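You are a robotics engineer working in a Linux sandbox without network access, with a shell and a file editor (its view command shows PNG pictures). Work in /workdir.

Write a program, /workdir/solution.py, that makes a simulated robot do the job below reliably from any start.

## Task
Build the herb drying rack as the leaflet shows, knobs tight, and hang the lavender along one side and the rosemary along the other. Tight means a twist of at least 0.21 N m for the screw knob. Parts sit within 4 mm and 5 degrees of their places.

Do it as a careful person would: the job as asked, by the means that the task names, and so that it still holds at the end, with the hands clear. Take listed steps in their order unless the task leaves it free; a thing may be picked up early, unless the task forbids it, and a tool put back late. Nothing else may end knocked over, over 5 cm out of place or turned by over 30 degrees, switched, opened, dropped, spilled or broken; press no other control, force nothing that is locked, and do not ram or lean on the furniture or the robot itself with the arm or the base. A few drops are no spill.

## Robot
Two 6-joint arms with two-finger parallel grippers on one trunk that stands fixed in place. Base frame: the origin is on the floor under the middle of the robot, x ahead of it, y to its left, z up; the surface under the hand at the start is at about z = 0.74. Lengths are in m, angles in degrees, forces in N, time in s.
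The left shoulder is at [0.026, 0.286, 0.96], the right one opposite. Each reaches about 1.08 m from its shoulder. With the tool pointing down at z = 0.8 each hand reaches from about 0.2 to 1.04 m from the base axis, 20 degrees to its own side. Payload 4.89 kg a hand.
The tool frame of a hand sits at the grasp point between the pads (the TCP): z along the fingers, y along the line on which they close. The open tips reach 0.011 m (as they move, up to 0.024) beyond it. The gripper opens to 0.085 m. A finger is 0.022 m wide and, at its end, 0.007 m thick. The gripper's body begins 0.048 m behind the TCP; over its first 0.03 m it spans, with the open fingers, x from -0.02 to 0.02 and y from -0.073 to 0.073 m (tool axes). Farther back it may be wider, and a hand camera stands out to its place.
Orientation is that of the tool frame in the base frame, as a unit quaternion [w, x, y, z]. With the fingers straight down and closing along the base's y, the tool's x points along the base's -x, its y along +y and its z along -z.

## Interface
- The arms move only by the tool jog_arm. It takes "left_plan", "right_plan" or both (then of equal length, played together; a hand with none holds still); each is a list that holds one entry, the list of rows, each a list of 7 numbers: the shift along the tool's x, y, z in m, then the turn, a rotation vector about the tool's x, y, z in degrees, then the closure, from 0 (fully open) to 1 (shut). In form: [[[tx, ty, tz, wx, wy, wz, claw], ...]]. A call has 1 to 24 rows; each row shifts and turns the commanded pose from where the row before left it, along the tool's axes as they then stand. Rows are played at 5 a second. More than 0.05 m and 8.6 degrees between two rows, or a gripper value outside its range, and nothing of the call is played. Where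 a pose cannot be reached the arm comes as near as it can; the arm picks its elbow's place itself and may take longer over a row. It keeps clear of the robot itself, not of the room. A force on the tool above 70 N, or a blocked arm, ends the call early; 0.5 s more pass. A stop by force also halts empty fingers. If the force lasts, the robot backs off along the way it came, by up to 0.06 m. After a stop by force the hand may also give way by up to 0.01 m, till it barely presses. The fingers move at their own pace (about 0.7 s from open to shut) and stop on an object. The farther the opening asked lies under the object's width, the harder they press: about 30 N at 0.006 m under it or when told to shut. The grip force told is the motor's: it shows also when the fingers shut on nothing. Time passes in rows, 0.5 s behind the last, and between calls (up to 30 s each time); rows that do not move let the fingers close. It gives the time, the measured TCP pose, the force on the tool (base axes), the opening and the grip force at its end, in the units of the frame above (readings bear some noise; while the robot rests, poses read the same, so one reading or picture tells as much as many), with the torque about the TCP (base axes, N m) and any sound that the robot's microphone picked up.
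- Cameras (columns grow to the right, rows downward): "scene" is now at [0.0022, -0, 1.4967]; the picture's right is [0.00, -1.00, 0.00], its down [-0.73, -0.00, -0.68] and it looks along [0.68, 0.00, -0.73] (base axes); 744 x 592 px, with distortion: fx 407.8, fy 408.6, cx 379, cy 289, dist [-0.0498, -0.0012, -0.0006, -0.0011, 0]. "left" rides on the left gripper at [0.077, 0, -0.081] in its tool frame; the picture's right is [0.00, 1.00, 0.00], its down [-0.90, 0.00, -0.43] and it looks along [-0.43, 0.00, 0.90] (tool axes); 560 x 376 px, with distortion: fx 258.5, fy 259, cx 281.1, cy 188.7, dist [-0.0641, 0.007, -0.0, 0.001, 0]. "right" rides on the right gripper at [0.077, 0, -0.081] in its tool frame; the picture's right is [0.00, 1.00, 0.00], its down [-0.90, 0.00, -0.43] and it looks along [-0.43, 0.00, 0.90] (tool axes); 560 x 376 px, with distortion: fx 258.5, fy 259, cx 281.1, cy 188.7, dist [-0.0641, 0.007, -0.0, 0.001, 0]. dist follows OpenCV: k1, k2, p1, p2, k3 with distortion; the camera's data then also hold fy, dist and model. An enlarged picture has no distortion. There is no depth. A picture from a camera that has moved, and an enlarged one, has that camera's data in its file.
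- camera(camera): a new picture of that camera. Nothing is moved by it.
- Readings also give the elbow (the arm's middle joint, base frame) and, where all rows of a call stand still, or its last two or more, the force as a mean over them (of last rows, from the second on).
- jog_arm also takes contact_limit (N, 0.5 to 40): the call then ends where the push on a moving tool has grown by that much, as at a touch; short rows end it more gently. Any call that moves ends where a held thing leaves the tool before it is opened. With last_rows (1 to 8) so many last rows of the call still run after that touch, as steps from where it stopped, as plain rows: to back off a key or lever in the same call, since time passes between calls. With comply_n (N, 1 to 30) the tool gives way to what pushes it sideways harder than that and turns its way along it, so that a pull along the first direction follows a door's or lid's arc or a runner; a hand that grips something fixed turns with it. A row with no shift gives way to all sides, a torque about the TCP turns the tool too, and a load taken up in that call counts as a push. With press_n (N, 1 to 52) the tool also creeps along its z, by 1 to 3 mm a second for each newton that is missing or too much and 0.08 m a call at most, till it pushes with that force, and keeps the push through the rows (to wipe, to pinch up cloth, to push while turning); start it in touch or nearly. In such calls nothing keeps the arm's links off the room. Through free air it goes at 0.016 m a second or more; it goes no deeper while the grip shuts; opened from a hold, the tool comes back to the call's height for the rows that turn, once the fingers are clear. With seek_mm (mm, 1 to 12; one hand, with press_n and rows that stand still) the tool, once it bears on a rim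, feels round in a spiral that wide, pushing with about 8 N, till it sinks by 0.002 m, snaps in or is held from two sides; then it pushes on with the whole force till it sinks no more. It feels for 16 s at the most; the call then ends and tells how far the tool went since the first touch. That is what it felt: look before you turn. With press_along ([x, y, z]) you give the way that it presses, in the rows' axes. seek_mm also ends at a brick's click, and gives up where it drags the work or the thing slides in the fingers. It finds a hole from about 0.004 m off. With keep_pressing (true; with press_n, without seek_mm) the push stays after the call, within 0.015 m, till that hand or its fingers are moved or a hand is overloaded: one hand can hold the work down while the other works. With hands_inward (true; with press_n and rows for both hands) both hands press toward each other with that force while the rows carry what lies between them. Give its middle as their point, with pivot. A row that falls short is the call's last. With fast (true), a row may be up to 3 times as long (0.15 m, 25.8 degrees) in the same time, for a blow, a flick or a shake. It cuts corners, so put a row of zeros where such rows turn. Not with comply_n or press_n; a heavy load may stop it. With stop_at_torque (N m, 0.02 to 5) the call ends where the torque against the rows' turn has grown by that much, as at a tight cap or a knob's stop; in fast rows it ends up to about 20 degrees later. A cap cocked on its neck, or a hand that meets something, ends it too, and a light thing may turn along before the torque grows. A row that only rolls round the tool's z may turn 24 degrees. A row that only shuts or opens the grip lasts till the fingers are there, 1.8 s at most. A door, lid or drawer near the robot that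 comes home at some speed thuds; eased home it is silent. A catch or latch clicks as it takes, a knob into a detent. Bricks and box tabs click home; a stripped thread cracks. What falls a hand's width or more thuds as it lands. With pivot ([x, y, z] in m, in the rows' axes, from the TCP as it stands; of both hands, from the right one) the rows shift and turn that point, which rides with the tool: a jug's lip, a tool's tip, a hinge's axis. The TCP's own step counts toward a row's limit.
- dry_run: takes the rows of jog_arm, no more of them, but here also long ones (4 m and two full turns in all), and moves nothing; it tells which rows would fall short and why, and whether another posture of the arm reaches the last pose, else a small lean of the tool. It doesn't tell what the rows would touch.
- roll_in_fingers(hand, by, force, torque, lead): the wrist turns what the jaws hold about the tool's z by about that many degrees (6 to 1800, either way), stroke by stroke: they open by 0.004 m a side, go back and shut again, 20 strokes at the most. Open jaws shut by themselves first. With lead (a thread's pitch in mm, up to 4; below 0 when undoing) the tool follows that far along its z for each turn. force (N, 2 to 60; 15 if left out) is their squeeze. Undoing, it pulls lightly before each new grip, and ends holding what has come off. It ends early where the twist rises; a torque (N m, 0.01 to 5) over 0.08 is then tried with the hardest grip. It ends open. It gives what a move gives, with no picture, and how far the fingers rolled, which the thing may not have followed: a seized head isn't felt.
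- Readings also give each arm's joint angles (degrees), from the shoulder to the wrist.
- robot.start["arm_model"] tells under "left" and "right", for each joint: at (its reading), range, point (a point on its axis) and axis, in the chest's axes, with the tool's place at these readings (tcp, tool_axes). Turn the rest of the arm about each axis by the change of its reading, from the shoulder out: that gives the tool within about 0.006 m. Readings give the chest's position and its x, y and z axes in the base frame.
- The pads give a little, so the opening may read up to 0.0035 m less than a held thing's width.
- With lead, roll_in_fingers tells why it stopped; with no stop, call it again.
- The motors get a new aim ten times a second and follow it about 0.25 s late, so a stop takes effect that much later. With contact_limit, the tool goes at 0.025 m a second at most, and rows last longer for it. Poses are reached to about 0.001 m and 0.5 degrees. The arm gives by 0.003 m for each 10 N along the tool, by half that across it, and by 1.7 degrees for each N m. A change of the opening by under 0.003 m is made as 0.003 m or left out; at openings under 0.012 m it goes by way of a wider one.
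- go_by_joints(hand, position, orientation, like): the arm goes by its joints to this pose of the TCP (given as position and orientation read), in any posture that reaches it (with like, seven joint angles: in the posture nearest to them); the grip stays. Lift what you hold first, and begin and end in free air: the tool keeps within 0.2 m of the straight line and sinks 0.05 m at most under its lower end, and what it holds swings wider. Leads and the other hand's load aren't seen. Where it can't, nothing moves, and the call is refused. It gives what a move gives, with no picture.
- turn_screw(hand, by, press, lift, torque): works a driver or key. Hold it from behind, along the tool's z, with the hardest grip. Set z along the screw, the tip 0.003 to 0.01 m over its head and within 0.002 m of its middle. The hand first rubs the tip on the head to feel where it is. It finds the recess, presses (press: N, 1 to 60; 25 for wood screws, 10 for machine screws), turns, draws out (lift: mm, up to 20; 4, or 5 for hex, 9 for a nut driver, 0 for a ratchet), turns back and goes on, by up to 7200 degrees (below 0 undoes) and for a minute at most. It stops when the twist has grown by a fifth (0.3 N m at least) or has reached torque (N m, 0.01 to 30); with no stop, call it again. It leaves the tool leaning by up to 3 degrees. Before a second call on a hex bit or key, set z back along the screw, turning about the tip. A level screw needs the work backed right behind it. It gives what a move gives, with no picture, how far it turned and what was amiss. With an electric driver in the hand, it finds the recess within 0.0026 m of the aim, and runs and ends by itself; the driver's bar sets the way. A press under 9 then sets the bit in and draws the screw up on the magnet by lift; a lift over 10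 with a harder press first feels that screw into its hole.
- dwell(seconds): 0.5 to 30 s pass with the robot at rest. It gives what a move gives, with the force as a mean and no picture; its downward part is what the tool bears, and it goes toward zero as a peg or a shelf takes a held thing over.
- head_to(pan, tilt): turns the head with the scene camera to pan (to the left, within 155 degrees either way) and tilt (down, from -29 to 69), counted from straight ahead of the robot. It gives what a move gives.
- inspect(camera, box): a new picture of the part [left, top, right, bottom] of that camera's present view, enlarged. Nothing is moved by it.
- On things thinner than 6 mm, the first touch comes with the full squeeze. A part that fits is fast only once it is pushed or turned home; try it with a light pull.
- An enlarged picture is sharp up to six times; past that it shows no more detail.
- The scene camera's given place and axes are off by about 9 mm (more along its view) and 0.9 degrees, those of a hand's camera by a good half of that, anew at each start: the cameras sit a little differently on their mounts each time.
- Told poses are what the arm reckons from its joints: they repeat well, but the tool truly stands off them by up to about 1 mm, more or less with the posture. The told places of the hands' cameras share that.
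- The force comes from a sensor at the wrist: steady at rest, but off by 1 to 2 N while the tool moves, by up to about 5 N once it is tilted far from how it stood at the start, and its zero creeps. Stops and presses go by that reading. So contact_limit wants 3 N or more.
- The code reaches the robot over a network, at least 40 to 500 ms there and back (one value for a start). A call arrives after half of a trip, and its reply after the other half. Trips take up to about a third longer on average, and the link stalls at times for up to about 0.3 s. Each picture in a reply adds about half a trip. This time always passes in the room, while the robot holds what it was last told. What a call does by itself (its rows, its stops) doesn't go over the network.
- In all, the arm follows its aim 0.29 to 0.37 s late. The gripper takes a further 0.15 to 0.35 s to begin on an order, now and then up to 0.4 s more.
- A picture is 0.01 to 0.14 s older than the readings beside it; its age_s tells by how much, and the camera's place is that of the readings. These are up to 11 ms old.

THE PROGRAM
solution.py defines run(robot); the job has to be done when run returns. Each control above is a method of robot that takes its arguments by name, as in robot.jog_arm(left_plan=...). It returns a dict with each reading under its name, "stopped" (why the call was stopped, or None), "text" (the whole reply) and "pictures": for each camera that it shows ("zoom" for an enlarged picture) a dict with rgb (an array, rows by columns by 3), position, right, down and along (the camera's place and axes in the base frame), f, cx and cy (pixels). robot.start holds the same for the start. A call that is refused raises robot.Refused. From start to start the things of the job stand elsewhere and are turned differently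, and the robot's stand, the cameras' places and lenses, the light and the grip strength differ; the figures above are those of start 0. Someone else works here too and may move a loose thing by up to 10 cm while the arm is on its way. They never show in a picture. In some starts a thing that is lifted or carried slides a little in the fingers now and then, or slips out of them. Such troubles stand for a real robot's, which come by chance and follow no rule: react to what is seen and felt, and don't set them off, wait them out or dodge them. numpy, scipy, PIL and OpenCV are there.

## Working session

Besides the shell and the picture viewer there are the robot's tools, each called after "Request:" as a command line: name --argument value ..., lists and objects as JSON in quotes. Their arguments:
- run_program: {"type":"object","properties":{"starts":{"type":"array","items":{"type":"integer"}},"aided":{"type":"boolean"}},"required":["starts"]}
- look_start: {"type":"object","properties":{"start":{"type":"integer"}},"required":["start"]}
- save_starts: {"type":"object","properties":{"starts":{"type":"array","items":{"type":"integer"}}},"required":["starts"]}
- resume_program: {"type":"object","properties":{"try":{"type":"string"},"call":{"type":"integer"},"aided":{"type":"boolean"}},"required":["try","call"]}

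Start 0 reads:
time: 0.0
left_position: [0.5375, 0.1586, 1.0525]
left_orientation: [0.0, 0.0, 1.0, 0.0]
left_wrist_force: [0.0, 0.0, 0.0]
left_wrist_torque: [0.0, 0.0, 0.0]
left_grip_width: 0.0853
left_gripper_force: 0.1
left_joint angles: [14.5, 6.2, 0.0, 96.8, 103.0, 90.0, 14.5]
left_elbow: [0.102, 0.4021, 1.383]
right_position: [0.5487, -0.3534, 1.0144]
right_orientation: [0.0, 0.0, 1.0, 0.0]
right_wrist_force: [0.0, 0.0, 0.0]
right_wrist_torque: [0.0, 0.0, 0.0]
right_grip_width: 0.0853
right_gripper_force: 0.0
right_joint angles: [-8.0, 0.6, 0.0, 108.6, 109.2, 90.0, -8.0]
right_elbow: [0.0649, -0.414, 1.3848]
chest position: [0.0001, 0.0, 0.9601]
chest axes: [[1.0, 0.0004, 0.0], [-0.0004, 1.0, 0.0], [0.0, 0.0, 1.0]]
head pan, tilt: [0.0, 47.1]
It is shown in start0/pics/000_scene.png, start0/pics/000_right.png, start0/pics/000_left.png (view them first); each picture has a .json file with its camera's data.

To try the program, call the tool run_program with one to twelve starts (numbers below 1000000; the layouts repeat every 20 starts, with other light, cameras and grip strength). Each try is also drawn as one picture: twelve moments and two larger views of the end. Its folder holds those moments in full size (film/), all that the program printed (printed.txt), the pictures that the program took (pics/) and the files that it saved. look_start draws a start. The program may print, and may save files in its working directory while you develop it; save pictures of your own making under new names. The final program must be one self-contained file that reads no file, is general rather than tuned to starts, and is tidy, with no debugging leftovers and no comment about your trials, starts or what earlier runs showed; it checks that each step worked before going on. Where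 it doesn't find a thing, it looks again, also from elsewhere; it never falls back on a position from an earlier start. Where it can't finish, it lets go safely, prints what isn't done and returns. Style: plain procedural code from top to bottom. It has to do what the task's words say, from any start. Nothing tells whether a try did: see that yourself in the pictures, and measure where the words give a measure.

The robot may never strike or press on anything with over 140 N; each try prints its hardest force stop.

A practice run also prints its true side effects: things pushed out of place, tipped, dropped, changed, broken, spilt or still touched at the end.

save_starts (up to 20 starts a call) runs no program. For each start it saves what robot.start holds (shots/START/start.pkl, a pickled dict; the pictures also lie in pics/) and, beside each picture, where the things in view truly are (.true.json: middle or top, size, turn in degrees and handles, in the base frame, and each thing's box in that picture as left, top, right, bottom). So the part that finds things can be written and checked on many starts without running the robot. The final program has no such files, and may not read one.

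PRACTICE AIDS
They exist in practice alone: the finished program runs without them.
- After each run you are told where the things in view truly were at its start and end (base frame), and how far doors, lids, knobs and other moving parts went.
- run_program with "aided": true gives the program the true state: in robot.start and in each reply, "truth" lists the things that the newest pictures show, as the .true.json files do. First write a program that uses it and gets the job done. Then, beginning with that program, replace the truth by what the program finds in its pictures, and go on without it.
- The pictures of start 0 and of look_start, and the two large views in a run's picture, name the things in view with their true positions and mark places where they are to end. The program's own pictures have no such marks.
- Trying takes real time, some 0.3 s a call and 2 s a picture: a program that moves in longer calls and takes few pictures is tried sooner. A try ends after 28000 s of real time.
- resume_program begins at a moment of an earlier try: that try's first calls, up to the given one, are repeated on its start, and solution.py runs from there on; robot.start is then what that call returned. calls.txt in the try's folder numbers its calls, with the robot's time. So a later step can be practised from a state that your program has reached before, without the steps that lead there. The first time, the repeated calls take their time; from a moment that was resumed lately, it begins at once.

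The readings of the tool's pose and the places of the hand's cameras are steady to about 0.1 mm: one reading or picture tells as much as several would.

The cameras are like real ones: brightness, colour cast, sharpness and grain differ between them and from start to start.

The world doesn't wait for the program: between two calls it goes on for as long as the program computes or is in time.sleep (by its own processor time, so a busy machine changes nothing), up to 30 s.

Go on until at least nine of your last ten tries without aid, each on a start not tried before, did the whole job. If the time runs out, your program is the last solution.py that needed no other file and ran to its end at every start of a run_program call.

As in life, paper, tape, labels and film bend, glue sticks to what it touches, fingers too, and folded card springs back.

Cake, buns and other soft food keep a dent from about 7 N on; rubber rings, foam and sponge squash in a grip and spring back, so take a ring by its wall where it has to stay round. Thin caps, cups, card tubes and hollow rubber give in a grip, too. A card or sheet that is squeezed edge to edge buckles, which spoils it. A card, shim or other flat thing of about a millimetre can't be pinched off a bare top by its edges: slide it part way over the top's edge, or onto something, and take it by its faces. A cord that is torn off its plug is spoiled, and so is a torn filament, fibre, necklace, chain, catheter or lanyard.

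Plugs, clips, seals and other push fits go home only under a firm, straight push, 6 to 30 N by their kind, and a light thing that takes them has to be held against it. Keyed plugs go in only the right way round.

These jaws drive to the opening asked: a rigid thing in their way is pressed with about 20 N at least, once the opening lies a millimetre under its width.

```bash
cd /workdir; ls -laR . | head -50; nproc; free -g; python3 -c "import cv2,numpy,scipy;print(cv2.__version__,numpy.__version__,scipy.__version__)"; cat start0/pics/*.json
```

```text
.:
total 16
drwxr-xr-x  4 agent agent 4096 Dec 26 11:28 .
drwxr-xr-x 22 root  root  4096 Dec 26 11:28 ..
drwxr-xr-x  2 agent agent 4096 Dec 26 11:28 pics
drwxr-xr-x  3 agent agent 4096 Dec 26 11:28 start0

./pics:
total 8
drwxr-xr-x 2 agent agent 4096 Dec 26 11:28 .
drwxr-xr-x 4 agent agent 4096 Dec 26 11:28 ..

./start0:
total 12
drwxr-xr-x 3 agent agent 4096 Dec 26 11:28 .
drwxr-xr-x 4 agent agent 4096 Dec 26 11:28 ..
drwxr-xr-x 2 agent agent 4096 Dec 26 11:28 pics

./start0/pics:
total 1148
drwxr-xr-x 2 agent agent   4096 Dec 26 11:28 .
drwxr-xr-x 3 agent agent   4096 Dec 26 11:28 ..
-rw-r--r-- 1 agent agent    270 Jan  1  1970 000_left.json
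-rw-r--r-- 1 agent agent 290200 Jan  1  1970 000_left.png
-rw-r--r-- 1 agent agent    269 Jan  1  1970 000_right.json
-rw-r--r-- 1 agent agent 280532 Jan  1  1970 000_right.png
-rw-r--r-- 1 agent agent    274 Jan  1  1970 000_scene.json
-rw-r--r-- 1 agent agent 579258 Jan  1  1970 000_scene.png
2
               total        used        free      shared  buff/cache   available
Mem:               3           0           3           0           0           3
Swap:              0           0           0
4.12.0 2.3.5 1.16.1
{"position": [0.4608, 0.1581, 1.1339], "right": [-0.001, 1.0, -0.0008], "down": [0.9022, 0.0012, 0.4314], "along": [0.4314, -0.0003, -0.9022], "f": 258.5, "cx": 281.1, "cy": 188.7, "fy": 259.0, "dist": [-0.0641, 0.007, -0.0, 0.001, 0], "model": "radial", "age_s": 0.016}{"position": [0.4717, -0.3537, 1.0951], "right": [-0.0006, 1.0, -0.0004], "down": [0.9023, 0.0007, 0.4312], "along": [0.4312, -0.0, -0.9023], "f": 258.5, "cx": 281.1, "cy": 188.7, "fy": 259.0, "dist": [-0.0641, 0.007, -0.0, 0.001, 0], "model": "radial", "age_s": 0.032}{"position": [0.0022, -0.0, 1.4967], "right": [0.0002, -1.0, 0.0], "down": [-0.7326, -0.0001, -0.6806], "along": [0.6806, 0.0001, -0.7326], "f": 407.8, "cx": 379.0, "cy": 289.0, "fy": 408.6, "dist": [-0.0498, -0.0012, -0.0006, -0.0011, 0], "model": "radial", "age_s": 0.047}
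```

View /workdir/start0/pics/000_scene.png

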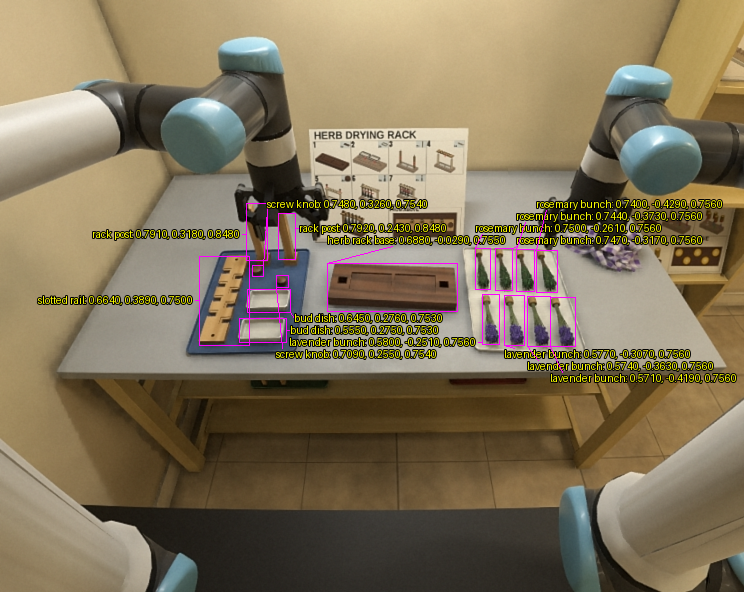

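View /workdir/start0/pics/000_right.png

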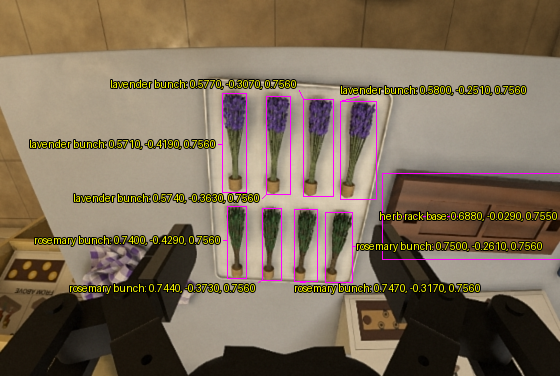

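View /workdir/start0/pics/000_left.png

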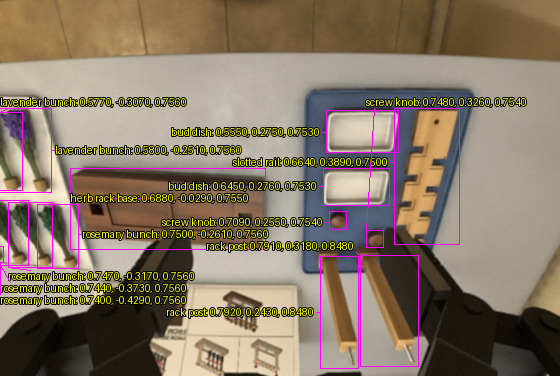

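Request:
save_starts --starts '[0,1,2,3,4,5,6,7,8,9,10,11,12,13,14,15,16,17,18,19]'

```text
shots/0: start.pkl, pics/000_scene.true.json, pics/000_right.true.json, pics/000_left.true.json
shots/1: start.pkl, pics/000_scene.true.json, pics/000_right.true.json, pics/000_left.true.json
shots/2: start.pkl, pics/000_scene.true.json, pics/000_right.true.json, pics/000_left.true.json
shots/3: start.pkl, pics/000_scene.true.json, pics/000_right.true.json, pics/000_left.true.json
shots/4: start.pkl, pics/000_scene.true.json, pics/000_right.true.json, pics/000_left.true.json
shots/5: start.pkl, pics/000_scene.true.json, pics/000_right.true.json, pics/000_left.true.json
shots/6: start.pkl, pics/000_scene.true.json, pics/000_right.true.json, pics/000_left.true.json
shots/7: start.pkl, pics/000_scene.true.json, pics/000_right.true.json, pics/000_left.true.json
shots/8: start.pkl, pics/000_scene.true.json, pics/000_right.true.json, pics/000_left.true.json
shots/9: start.pkl, pics/000_scene.true.json, pics/000_right.true.json, pics/000_left.true.json
shots/10: start.pkl, pics/000_scene.true.json, pics/000_right.true.json, pics/000_left.true.json
shots/11: start.pkl, pics/000_scene.true.json, pics/000_right.true.json, pics/000_left.true.json
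shots/12: start.pkl, pics/000_scene.true.json, pics/000_right.true.json, pics/000_left.true.json
shots/13: start.pkl, pics/000_scene.true.json, pics/000_right.true.json, pics/000_left.true.json
shots/14: start.pkl, pics/000_scene.true.json, pics/000_right.true.json, pics/000_left.true.json
shots/15: start.pkl, pics/000_scene.true.json, pics/000_right.true.json, pics/000_left.true.json
shots/16: start.pkl, pics/000_scene.true.json, pics/000_right.true.json, pics/000_left.true.json
shots/17: start.pkl, pics/000_scene.true.json, pics/000_right.true.json, pics/000_left.true.json
shots/18: start.pkl, pics/000_scene.true.json, pics/000_right.true.json, pics/000_left.true.json
shots/19: start.pkl, pics/000_scene.true.json, pics/000_right.true.json, pics/000_left.true.json
```

```bash
cd /workdir; cat > solution.py <<'E'
import numpy as np, pickle
from PIL import Image
def run(robot):
    s=robot.start
    print({k:v for k,v in s.items() if k not in('pictures',)})
    for i,b in enumerate([[300,120,480,250],[305,135,390,185],[385,135,470,185],[305,170,390,215],[385,170,470,215],[305,200,390,245],[385,200,470,245],[320,245,470,325],[180,240,320,360],[460,240,590,360],[230,190,310,270]]):
        r=robot.inspect(camera='scene',box=b)
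        if i==0: print({k:v for k,v in r.items() if k not in('pictures',)}, {k:(v if k!='rgb' else v.shape) for k,v in r['pictures']['zoom'].items()})
E
```

```text
(no output)
```

Request:
run_program --starts '[0]' --aided true

```text
start 0: the program ran to its end; ended at 6 s after 11 calls; force stops 0; side effects: none; picture: runs/002_start0/film.png
truly, at the start (base frame, m): herb rack base middle [0.688, -0.029, 0.755], turned -94.0 degrees; rack post middle [0.791, 0.318, 0.848], turned -89.0 degrees; bud dish middle [0.555, 0.275, 0.753], turned -89.0 degrees; rack post middle [0.792, 0.243, 0.848], turned -89.0 degrees; bud dish middle [0.645, 0.276, 0.753], turned -89.0 degrees; slotted rail middle [0.664, 0.389, 0.75], turned 1.0 degrees; lavender bunch middle [0.58, -0.251, 0.756], turned -94.0 degrees; lavender bunch middle [0.577, -0.307, 0.756], turned -94.0 degrees; lavender bunch middle [0.574, -0.363, 0.756], turned -94.0 degrees; lavender bunch middle [0.571, -0.419, 0.756], turned -94.0 degrees; rosemary bunch middle [0.75, -0.261, 0.756], turned -94.0 degrees; rosemary bunch middle [0.747, -0.317, 0.756], turned -94.0 degrees; rosemary bunch middle [0.744, -0.373, 0.756], turned -94.0 degrees; rosemary bunch middle [0.74, -0.429, 0.756], turned -94.0 degrees; screw knob middle [0.748, 0.326, 0.754], turned 60.0 degrees; screw knob middle [0.709, 0.255, 0.754], turned -90.0 degrees
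truly, at the end (base frame, m): herb rack base middle [0.688, -0.029, 0.755], turned -94.0 degrees; rack post middle [0.791, 0.318, 0.848], turned -89.0 degrees; bud dish middle [0.555, 0.275, 0.753], turned -89.0 degrees; rack post middle [0.792, 0.243, 0.848], turned -89.0 degrees; bud dish middle [0.645, 0.276, 0.753], turned -89.0 degrees; slotted rail middle [0.664, 0.389, 0.75], turned 1.0 degrees; lavender bunch middle [0.58, -0.251, 0.756], turned -94.0 degrees; lavender bunch middle [0.577, -0.307, 0.756], turned -94.0 degrees; lavender bunch middle [0.574, -0.363, 0.756], turned -94.0 degrees; lavender bunch middle [0.571, -0.419, 0.756], turned -94.0 degrees; rosemary bunch middle [0.75, -0.261, 0.756], turned -94.0 degrees; rosemary bunch middle [0.747, -0.317, 0.756], turned -94.0 degrees; rosemary bunch middle [0.744, -0.373, 0.756], turned -94.0 degrees; rosemary bunch middle [0.74, -0.429, 0.756], turned -94.0 degrees; screw knob middle [0.748, 0.326, 0.754], turned 60.0 degrees; screw knob middle [0.709, 0.255, 0.754], turned -90.0 degrees
0, 'tilt': 0, 'foot_top_z': [0.74, 0.77]}, {'name': 'rack post', 'centre': [0.791, 0.318, 0.848], 'size': [0.022, 0.022, 0.209], 'yaw': -89.0, 'tilt': 0, 'foot_top_z': [0.744, 0.953]}, {'name': 'bud dish', 'centre': [0.555, 0.275, 0.753], 'size': [0.1, 0.058, 0.018], 'yaw': -89.0, 'tilt': 0, 'foot_top_z': [0.744, 0.762]}, {'name': 'rack post', 'centre': [0.792, 0.243, 0.848], 'size': [0.022, 0.022, 0.209], 'yaw': -89.0, 'tilt': 0, 'foot_top_z': [0.744, 0.953]}, {'name': 'bud dish', 'centre': [0.645, 0.276, 0.753], 'size': [0.1, 0.058, 0.018], 'yaw': -89.0, 'tilt': 0, 'foot_top_z': [0.744, 0.762]}, {'name': 'slotted rail', 'centre': [0.664, 0.389, 0.75], 'size': [0.284, 0.058, 0.012], 'yaw': 1.0, 'tilt': 0, 'foot_top_z':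 [0.744, 0.756]}, {'name': 'lavender bunch', 'centre': [0.58, -0.251, 0.756], 'size': [0.032, 0.032, 0.145], 'yaw': -94.0, 'tilt': 93, 'foot_top_z': [0.732, 0.781]}, {'name': 'lavender bunch', 'centre': [0.577, -0.307, 0.756], 'size': [0.032, 0.032, 0.145], 'yaw': -94.0, 'tilt': 93, 'foot_top_z': [0.732, 0.781]}, {'name': 'lavender bunch', 'centre': [0.574, -0.363, 0.756], 'size': [0.032, 0.032, 0.145], 'yaw': -94.0, 'tilt': 93, 'foot_top_z': [0.732, 0.781]}, {'name': 'lavender bunch', 'centre': [0.571, -0.419, 0.756], 'size': [0.032, 0.032, 0.145], 'yaw': -94.0, 'tilt': 93, 'foot_top_z': [0.732, 0.781]}, {'name': 'rosemary bunch', 'centre': [0.75, -0.261, 0.756], 'size': [0.032, 0.032, 0.145], 'yaw': -94.0, 'tilt': 93, 'foot_top_z': [0.732, 0.781]}, {'name': 'rosemary bunch', 'centre': [0.747, -0.317, 0.756], 'size': [0.032, 0.032, 0.145], 'yaw': -94.0, 'tilt': 93, 'foot_top_z': [0.732, 0.781]}, {'name': 'rosemary bunch', 'centre': [0.744, -0.373, 0.756], 'size': [0.032, 0.032, 0.145], 'yaw': -94.0, 'tilt': 93, 'foot_top_z': [0.732, 0.781]}, {'name': 'rosemary bunch', 'centre': [0.74, -0.429, 0.756], 'size': [0.032, 0.032, 0.145], 'yaw': -94.0, 'tilt': 93, 'foot_top_z': [0.732, 0.781]}, {'name': 'screw knob', 'centre': [0.748, 0.326, 0.754], 'size': [0.028, 0.028, 0.021], 'yaw': 60.0, 'tilt': 0, 'foot_top_z': [0.744, 0.765]}, {'name': 'screw knob', 'centre': [0.709, 0.255, 0.754], 'size': [0.028, 0.028, 0.021], 'yaw': -90.0, 'tilt': 0, 'foot_top_z': [0.744, 0.765]}]} {'position': array([ 0.0022, -0.    ,  1.4967]), 'right': array([-2.e-04, -1.e+00,  0.e+00]), 'down': array([-7.326e-01,  2.000e-04, -6.806e-01]), 'along': array([ 6.806e-01, -1.000e-04, -7.326e-01]), 'f': 1666.5, 'cx': 325.6, 'cy': 723.1, 'age_s': 0.024, 'rgb': (590, 744, 3)}
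```

```bash
cd /workdir; ls -R runs | head -60; head -c 6000 runs/002_start0/printed.txt; echo; cat shots/0/pics/000_scene.true.json | head -c 3000
```

```text
runs:
002_start0

runs/002_start0:
calls.txt
film
film.png
pics
printed.txt
solution.py

runs/002_start0/film:
00_0s.png
01_0s.png
02_0s.png
03_5s.png
04_5s.png
05_5s.png
06_5s.png
07_5s.png
08_5s.png
09_6s.png
10_6s.png
11_6s.png

runs/002_start0/pics:
000_left.json
000_left.png
000_right.json
000_right.png
000_scene.json
000_scene.png
001_zoom.json
001_zoom.png
002_zoom.json
002_zoom.png
003_zoom.json
003_zoom.png
004_zoom.json
004_zoom.png
005_zoom.json
005_zoom.png
006_zoom.json
006_zoom.png
007_zoom.json
007_zoom.png
008_zoom.json
008_zoom.png
009_zoom.json
009_zoom.png
010_zoom.json
010_zoom.png
012_zoom.json
012_zoom.png
{'stopped': None, 'text': 'time: 0.0\nleft_position: [0.5375, 0.1586, 1.0525]\nleft_orientation: [0.0, 0.0, 1.0, 0.0]\nleft_wrist_force: [0.0, 0.0, 0.0]\nleft_wrist_torque: [0.0, 0.0, 0.0]\nleft_grip_width: 0.0853\nleft_gripper_force: 0.1\nleft_joint angles: [14.5, 6.2, 0.0, 96.8, 103.0, 90.0, 14.5]\nleft_elbow: [0.102, 0.4021, 1.383]\nright_position: [0.5487, -0.3534, 1.0144]\nright_orientation: [0.0, 0.0, 1.0, 0.0]\nright_wrist_force: [0.0, 0.0, 0.0]\nright_wrist_torque: [0.0, 0.0, 0.0]\nright_grip_width: 0.0853\nright_gripper_force: 0.0\nright_joint angles: [-8.0, 0.6, 0.0, 108.6, 109.2, 90.0, -8.0]\nright_elbow: [0.0649, -0.414, 1.3848]\nchest position: [0.0001, 0.0, 0.9601]\nchest axes: [[1.0, 0.0004, 0.0], [-0.0004, 1.0, 0.0], [0.0, 0.0, 1.0]]\nhead pan, tilt: [0.0, 47.1]', 'time': 0.0, 'left_position': [0.5375, 0.1586, 1.0525], 'left_orientation': [0.0, 0.0, 1.0, 0.0], 'left_wrist_force': [0.0, 0.0, 0.0], 'left_wrist_torque': [0.0, 0.0, 0.0], 'left_grip_width': 0.0853, 'left_gripper_force':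 0.1, 'left_joint angles': [14.5, 6.2, 0.0, 96.8, 103.0, 90.0, 14.5], 'left_elbow': [0.102, 0.4021, 1.383], 'right_position': [0.5487, -0.3534, 1.0144], 'right_orientation': [0.0, 0.0, 1.0, 0.0], 'right_wrist_force': [0.0, 0.0, 0.0], 'right_wrist_torque': [0.0, 0.0, 0.0], 'right_grip_width': 0.0853, 'right_gripper_force': 0.0, 'right_joint angles': [-8.0, 0.6, 0.0, 108.6, 109.2, 90.0, -8.0], 'right_elbow': [0.0649, -0.414, 1.3848], 'chest position': [0.0001, 0.0, 0.9601], 'chest axes': [[1.0, 0.0004, 0.0], [-0.0004, 1.0, 0.0], [0.0, 0.0, 1.0]], 'head pan, tilt': [0.0, 47.1], 'truth': [{'name': 'herb rack base', 'centre': [0.688, -0.029, 0.755], 'size': [0.31, 0.12, 0.03], 'yaw': -94.0, 'tilt': 0, 'foot_top_z': [0.74, 0.77]}, {'name': 'rack post', 'centre': [0.791, 0.318, 0.848], 'size': [0.022, 0.022, 0.209], 'yaw': -89.0, 'tilt': 0, 'foot_top_z': [0.744, 0.953]}, {'name': 'bud dish', 'centre': [0.555, 0.275, 0.753], 'size': [0.1, 0.058, 0.018], 'yaw': -89.0, 'tilt': 0, 'foot_top_z': [0.744, 0.762]}, {'name': 'rack post', 'centre': [0.792, 0.243, 0.848], 'size': [0.022, 0.022, 0.209], 'yaw': -89.0, 'tilt': 0, 'foot_top_z': [0.744, 0.953]}, {'name': 'bud dish', 'centre': [0.645, 0.276, 0.753], 'size': [0.1, 0.058, 0.018], 'yaw': -89.0, 'tilt': 0, 'foot_top_z': [0.744, 0.762]}, {'name': 'slotted rail', 'centre': [0.664, 0.389, 0.75], 'size': [0.284, 0.058, 0.012], 'yaw': 1.0, 'tilt': 0, 'foot_top_z': [0.744, 0.756]}, {'name': 'lavender bunch', 'centre': [0.58, -0.251, 0.756], 'size': [0.032, 0.032, 0.145], 'yaw': -94.0, 'tilt': 93, 'foot_top_z': [0.732, 0.781]}, {'name': 'lavender bunch', 'centre': [0.577, -0.307, 0.756], 'size': [0.032, 0.032, 0.145], 'yaw': -94.0, 'tilt': 93, 'foot_top_z': [0.732, 0.781]}, {'name': 'lavender bunch', 'centre': [0.574, -0.363, 0.756], 'size':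 [0.032, 0.032, 0.145], 'yaw': -94.0, 'tilt': 93, 'foot_top_z': [0.732, 0.781]}, {'name': 'lavender bunch', 'centre': [0.571, -0.419, 0.756], 'size': [0.032, 0.032, 0.145], 'yaw': -94.0, 'tilt': 93, 'foot_top_z': [0.732, 0.781]}, {'name': 'rosemary bunch', 'centre': [0.75, -0.261, 0.756], 'size': [0.032, 0.032, 0.145], 'yaw': -94.0, 'tilt': 93, 'foot_top_z': [0.732, 0.781]}, {'name': 'rosemary bunch', 'centre': [0.747, -0.317, 0.756], 'size': [0.032, 0.032, 0.145], 'yaw': -94.0, 'tilt': 93, 'foot_top_z': [0.732, 0.781]}, {'name': 'rosemary bunch', 'centre': [0.744, -0.373, 0.756], 'size': [0.032, 0.032, 0.145], 'yaw': -94.0, 'tilt': 93, 'foot_top_z': [0.732, 0.781]}, {'name': 'rosemary bunch', 'centre': [0.74, -0.429, 0.756], 'size': [0.032, 0.032, 0.145], 'yaw': -94.0, 'tilt': 93, 'foot_top_z': [0.732, 0.781]}, {'name': 'screw knob', 'centre': [0.748, 0.326, 0.754], 'size': [0.028, 0.028, 0.021], 'yaw': 60.0, 'tilt': 0, 'foot_top_z': [0.744, 0.765]}, {'name': 'screw knob', 'centre': [0.709, 0.255, 0.754], 'size': [0.028, 0.028, 0.021], 'yaw': -90.0, 'tilt': 0, 'foot_top_z': [0.744, 0.765]}], 'arm_model': {'left': {'at': [14.46, 6.19, 0.0, 96.79, 103.0, 89.97, 14.47], 'range': [[-170.0, 170.0], [-95.0, 112.0], [0.0, 0.0], [2.0, 164.0], [-66.0, 273.0], [-170.0, 170.0], [-175.0, 175.0]], 'point': [[0.06, 0.42, 0.0], [0.0255, 0.2864, 0.0], [0.0255, 0.2864, 0.0], [0.1026, 0.4018, 0.4225], [0.4725, 0.3064, 0.3345], [0.4408, 0.1834, 0.3345], [0.5377, 0.1584, 0.2345]], 'axis': [[0.0, 0.0, -1.0], [0.2497, 0.9683, 0.0], [0.0, 0.0, 0.0], [0.2497, 0.9683, 0.0], [-0.2497, -0.9683, 0.0], [0.9683, -0.2497, 0.0004], [-0.0003, 0.0007, 1.0]], 'slides': [False, False, False, False, False, False, False], 'tcp': [0.5377, 0.1583, 0.0925], 'tool_axes': [[-1.0, -0.0002, -0.0003], [-0.0002, 1.0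, -0.0007], [0.0003, -0.0007, -1.0]]}, 'right': {'at': [-8.05, 0.58, 0.0, 108.6, 109.18, 90.0, -8.04], 'range': [[-170.0, 170.0], [-95.0, 112.0], [0.0, 0.0], [2.0, 164.0], [-66.0, 273.0], [-170.0, 170.0], [-175.0, 175.0]], 'point': [[0.06, -0.42, 0.0], [0.0793, -0.2834, 0.0], [0.0793, -0.2834, 0.0], [0.0653, -0.4137, 0.425], [0.4318, -0.4655, 0.2962], [0.4496, -0.3398, 0.2962], [0.5486, -0.3538, 0.1962]], 'axis': [[0.0, 0.0, 1.0], [0.14, 0.9902, 0.0], [0.0, 0.0, 0.0], [0.14, 0.9902, 0.0], [-0.14, -0.9902, 0.0], [-0.9902, 0.14, 0.0], [0.0, -0.0001, -1.0]], 'slides': [False, False, False, False, False, False, False], 'tcp': [0.5486, -0.3538, 0.0541], 'tool_axes': [[-1.0, 0.0001, 0.0], [0.0001, 1.0, -0.0001], [0.0, -0.0001, -1.0]]}}}
{'stopped': None, 'text': '4.09 times; it has an f, cx and cy of its own', '4.09 times; it has an f, cx and cy of its own': '', 'truth': [{'name': 'herb rack base', 'centre': [0.688, -0.029, 0.755], 'size': [0.31, 0.12, 0.03], 'yaw': -94.0, 'tilt': 0, 'foot_top_z': [0.74, 0.77]}, {'name': 'rack post', 'centre': [0.791, 0.318, 0.848], 'size': [0.022, 0.022, 0.209], 'yaw': -89.0, 'tilt': 0, 'foot_top_z': [0.744, 0.953]}, {'name': 'bud dish', 'centre': [0.555, 0.275, 0.753], 'size': [0.1, 0.058, 0.018], 'yaw': -89.0, 'tilt': 0, 'foot_top_z': [0.744, 0.762]}, {'name': 'rack post', 'centre': [0.792, 0.243, 0.848], 'size': [0.022, 0.022, 0.
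{"time_s": 0.0, "things": [{"name": "herb rack base", "centre": [0.688, -0.029, 0.755], "size": [0.31, 0.12, 0.03], "yaw": -94.0, "tilt": 0, "foot_top_z": [0.74, 0.77], "box": [327, 263, 457, 311]}, {"name": "rack post", "centre": [0.791, 0.318, 0.848], "size": [0.022, 0.022, 0.209], "yaw": -89.0, "tilt": 0, "foot_top_z": [0.744, 0.953], "box": [246, 203, 267, 260]}, {"name": "bud dish", "centre": [0.555, 0.275, 0.753], "size": [0.1, 0.058, 0.018], "yaw": -89.0, "tilt": 0, "foot_top_z": [0.744, 0.762], "box": [239, 318, 286, 342]}, {"name": "rack post", "centre": [0.792, 0.243, 0.848], "size": [0.022, 0.022, 0.209], "yaw": -89.0, "tilt": 0, "foot_top_z": [0.744, 0.953], "box": [278, 213, 295, 259]}, {"name": "bud dish", "centre": [0.645, 0.276, 0.753], "size": [0.1, 0.058, 0.018], "yaw": -89.0, "tilt": 0, "foot_top_z": [0.744, 0.762], "box": [247, 289, 290, 312]}, {"name": "slotted rail", "centre": [0.664, 0.389, 0.75], "size": [0.284, 0.058, 0.012], "yaw": 1.0, "tilt": 0, "foot_top_z": [0.744, 0.756], "box": [199, 256, 249, 345]}, {"name": "lavender bunch", "centre": [0.58, -0.251, 0.756], "size": [0.032, 0.032, 0.145], "yaw": -94.0, "tilt": 93, "foot_top_z": [0.732, 0.781], "box": [482, 294, 499, 344]}, {"name": "lavender bunch", "centre": [0.577, -0.307, 0.756], "size": [0.032, 0.032, 0.145], "yaw": -94.0, "tilt": 93, "foot_top_z": [0.732, 0.781], "box": [504, 295, 524, 345]}, {"name": "lavender bunch", "centre": [0.574, -0.363, 0.756], "size": [0.032, 0.032, 0.145], "yaw": -94.0, "tilt": 93, "foot_top_z": [0.732, 0.781], "box": [527, 296, 550, 346]}, {"name": "lavender bunch", "centre": [0.571, -0.419, 0.756], "size": [0.032, 0.032, 0.145], "yaw": -94.0, "tilt": 93, "foot_top_z": [0.732, 0.781], "box": [550, 297, 575, 346]}, {"name": "rosemary bunch", "centre": [0.75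, -0.261, 0.756], "size": [0.032, 0.032, 0.145], "yaw": -94.0, "tilt": 93, "foot_top_z": [0.732, 0.781], "box": [475, 248, 490, 289]}, {"name": "rosemary bunch", "centre": [0.747, -0.317, 0.756], "size": [0.032, 0.032, 0.145], "yaw": -94.0, "tilt": 93, "foot_top_z": [0.732, 0.781], "box": [495, 248, 512, 290]}, {"name": "rosemary bunch", "centre": [0.744, -0.373, 0.756], "size": [0.032, 0.032, 0.145], "yaw": -94.0, "tilt": 93, "foot_top_z": [0.732, 0.781], "box": [516, 249, 534, 291]}, {"name": "rosemary bunch", "centre": [0.74, -0.429, 0.756], "size": [0.032, 0.032, 0.145], "yaw": -94.0, "tilt": 93, "foot_top_z": [0.732, 0.781], "box": [536, 250, 557, 292]}, {"name": "screw knob", "centre": [0.748, 0.326, 0.754], "size": [0.028, 0.028, 0.021], "yaw": 60.0, "tilt": 0, "foot_top_z": [0.744, 0.765], "box": [252, 265, 263, 276]}, {"name": "screw knob", "centre": [0.709, 0.255, 0.754], "size": [0.028, 0.028, 0.021], "yaw": -90.0, "tilt": 0, "foot_top_z": [0.744, 0.765], "box": [276, 275, 288, 287]}]}
```

View /workdir/runs/002_start0/pics/001_zoom.png

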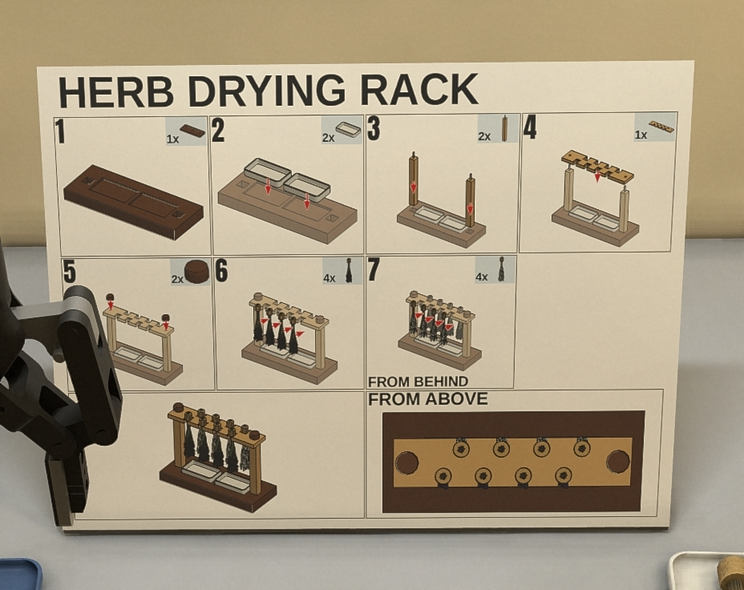

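View /workdir/runs/002_start0/film.png

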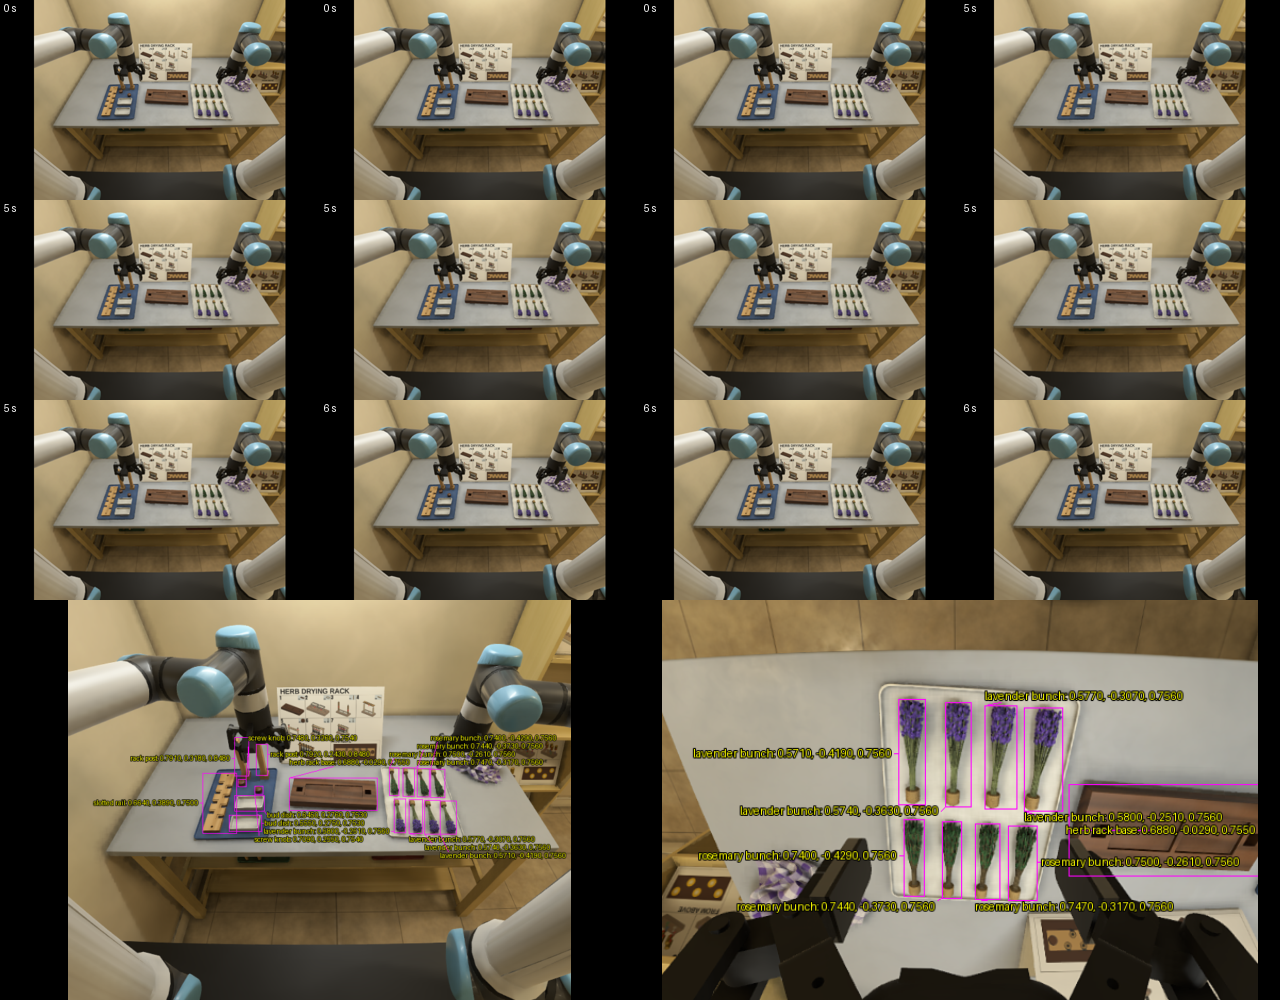

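```bash
cd /workdir; cat > mont.py <<'E'
import sys
from PIL import Image, ImageDraw
def mont(files,out,cols,w=None,label=True):
    ims=[Image.open(f).convert('RGB') for f in files]
    if w: ims=[i.resize((w,int(i.height*w/i.width)),Image.LANCZOS) for i in ims]
    W=max(i.width for i in ims);H=max(i.height for i in ims)
    rows=(len(ims)+cols-1)//cols
    o=Image.new('RGB',(W*cols,H*rows))
    d=ImageDraw.Draw(o)
    for k,i in enumerate(ims):
        o.paste(i,((k%cols)*W,(k//cols)*H))
        if label: d.text(((k%cols)*W+3,(k//cols)*H+3),files[k][-34:],fill=(255,0,0))
    o.save(out)
if __name__=='__main__':
    mont(sys.argv[4:],sys.argv[1],int(sys.argv[2]),int(sys.argv[3]) or None)
E
P=runs/002_start0/pics; python3 mont.py /tmp/a.png 2 0 $P/00[2-7]_zoom.png; python3 mont.py /tmp/b.png 2 0 $P/00[89]_zoom.png $P/01*_zoom.png;  python3 mont.py /tmp/c.png 4 496 $(for i in $(seq 0 19); do echo shots/$i/pics/000_scene.png; done); ls shots/0/pics
```

```text
000_left.json
000_left.png
000_left.true.json
000_right.json
000_right.png
000_right.true.json
000_scene.json
000_scene.png
000_scene.true.json
```

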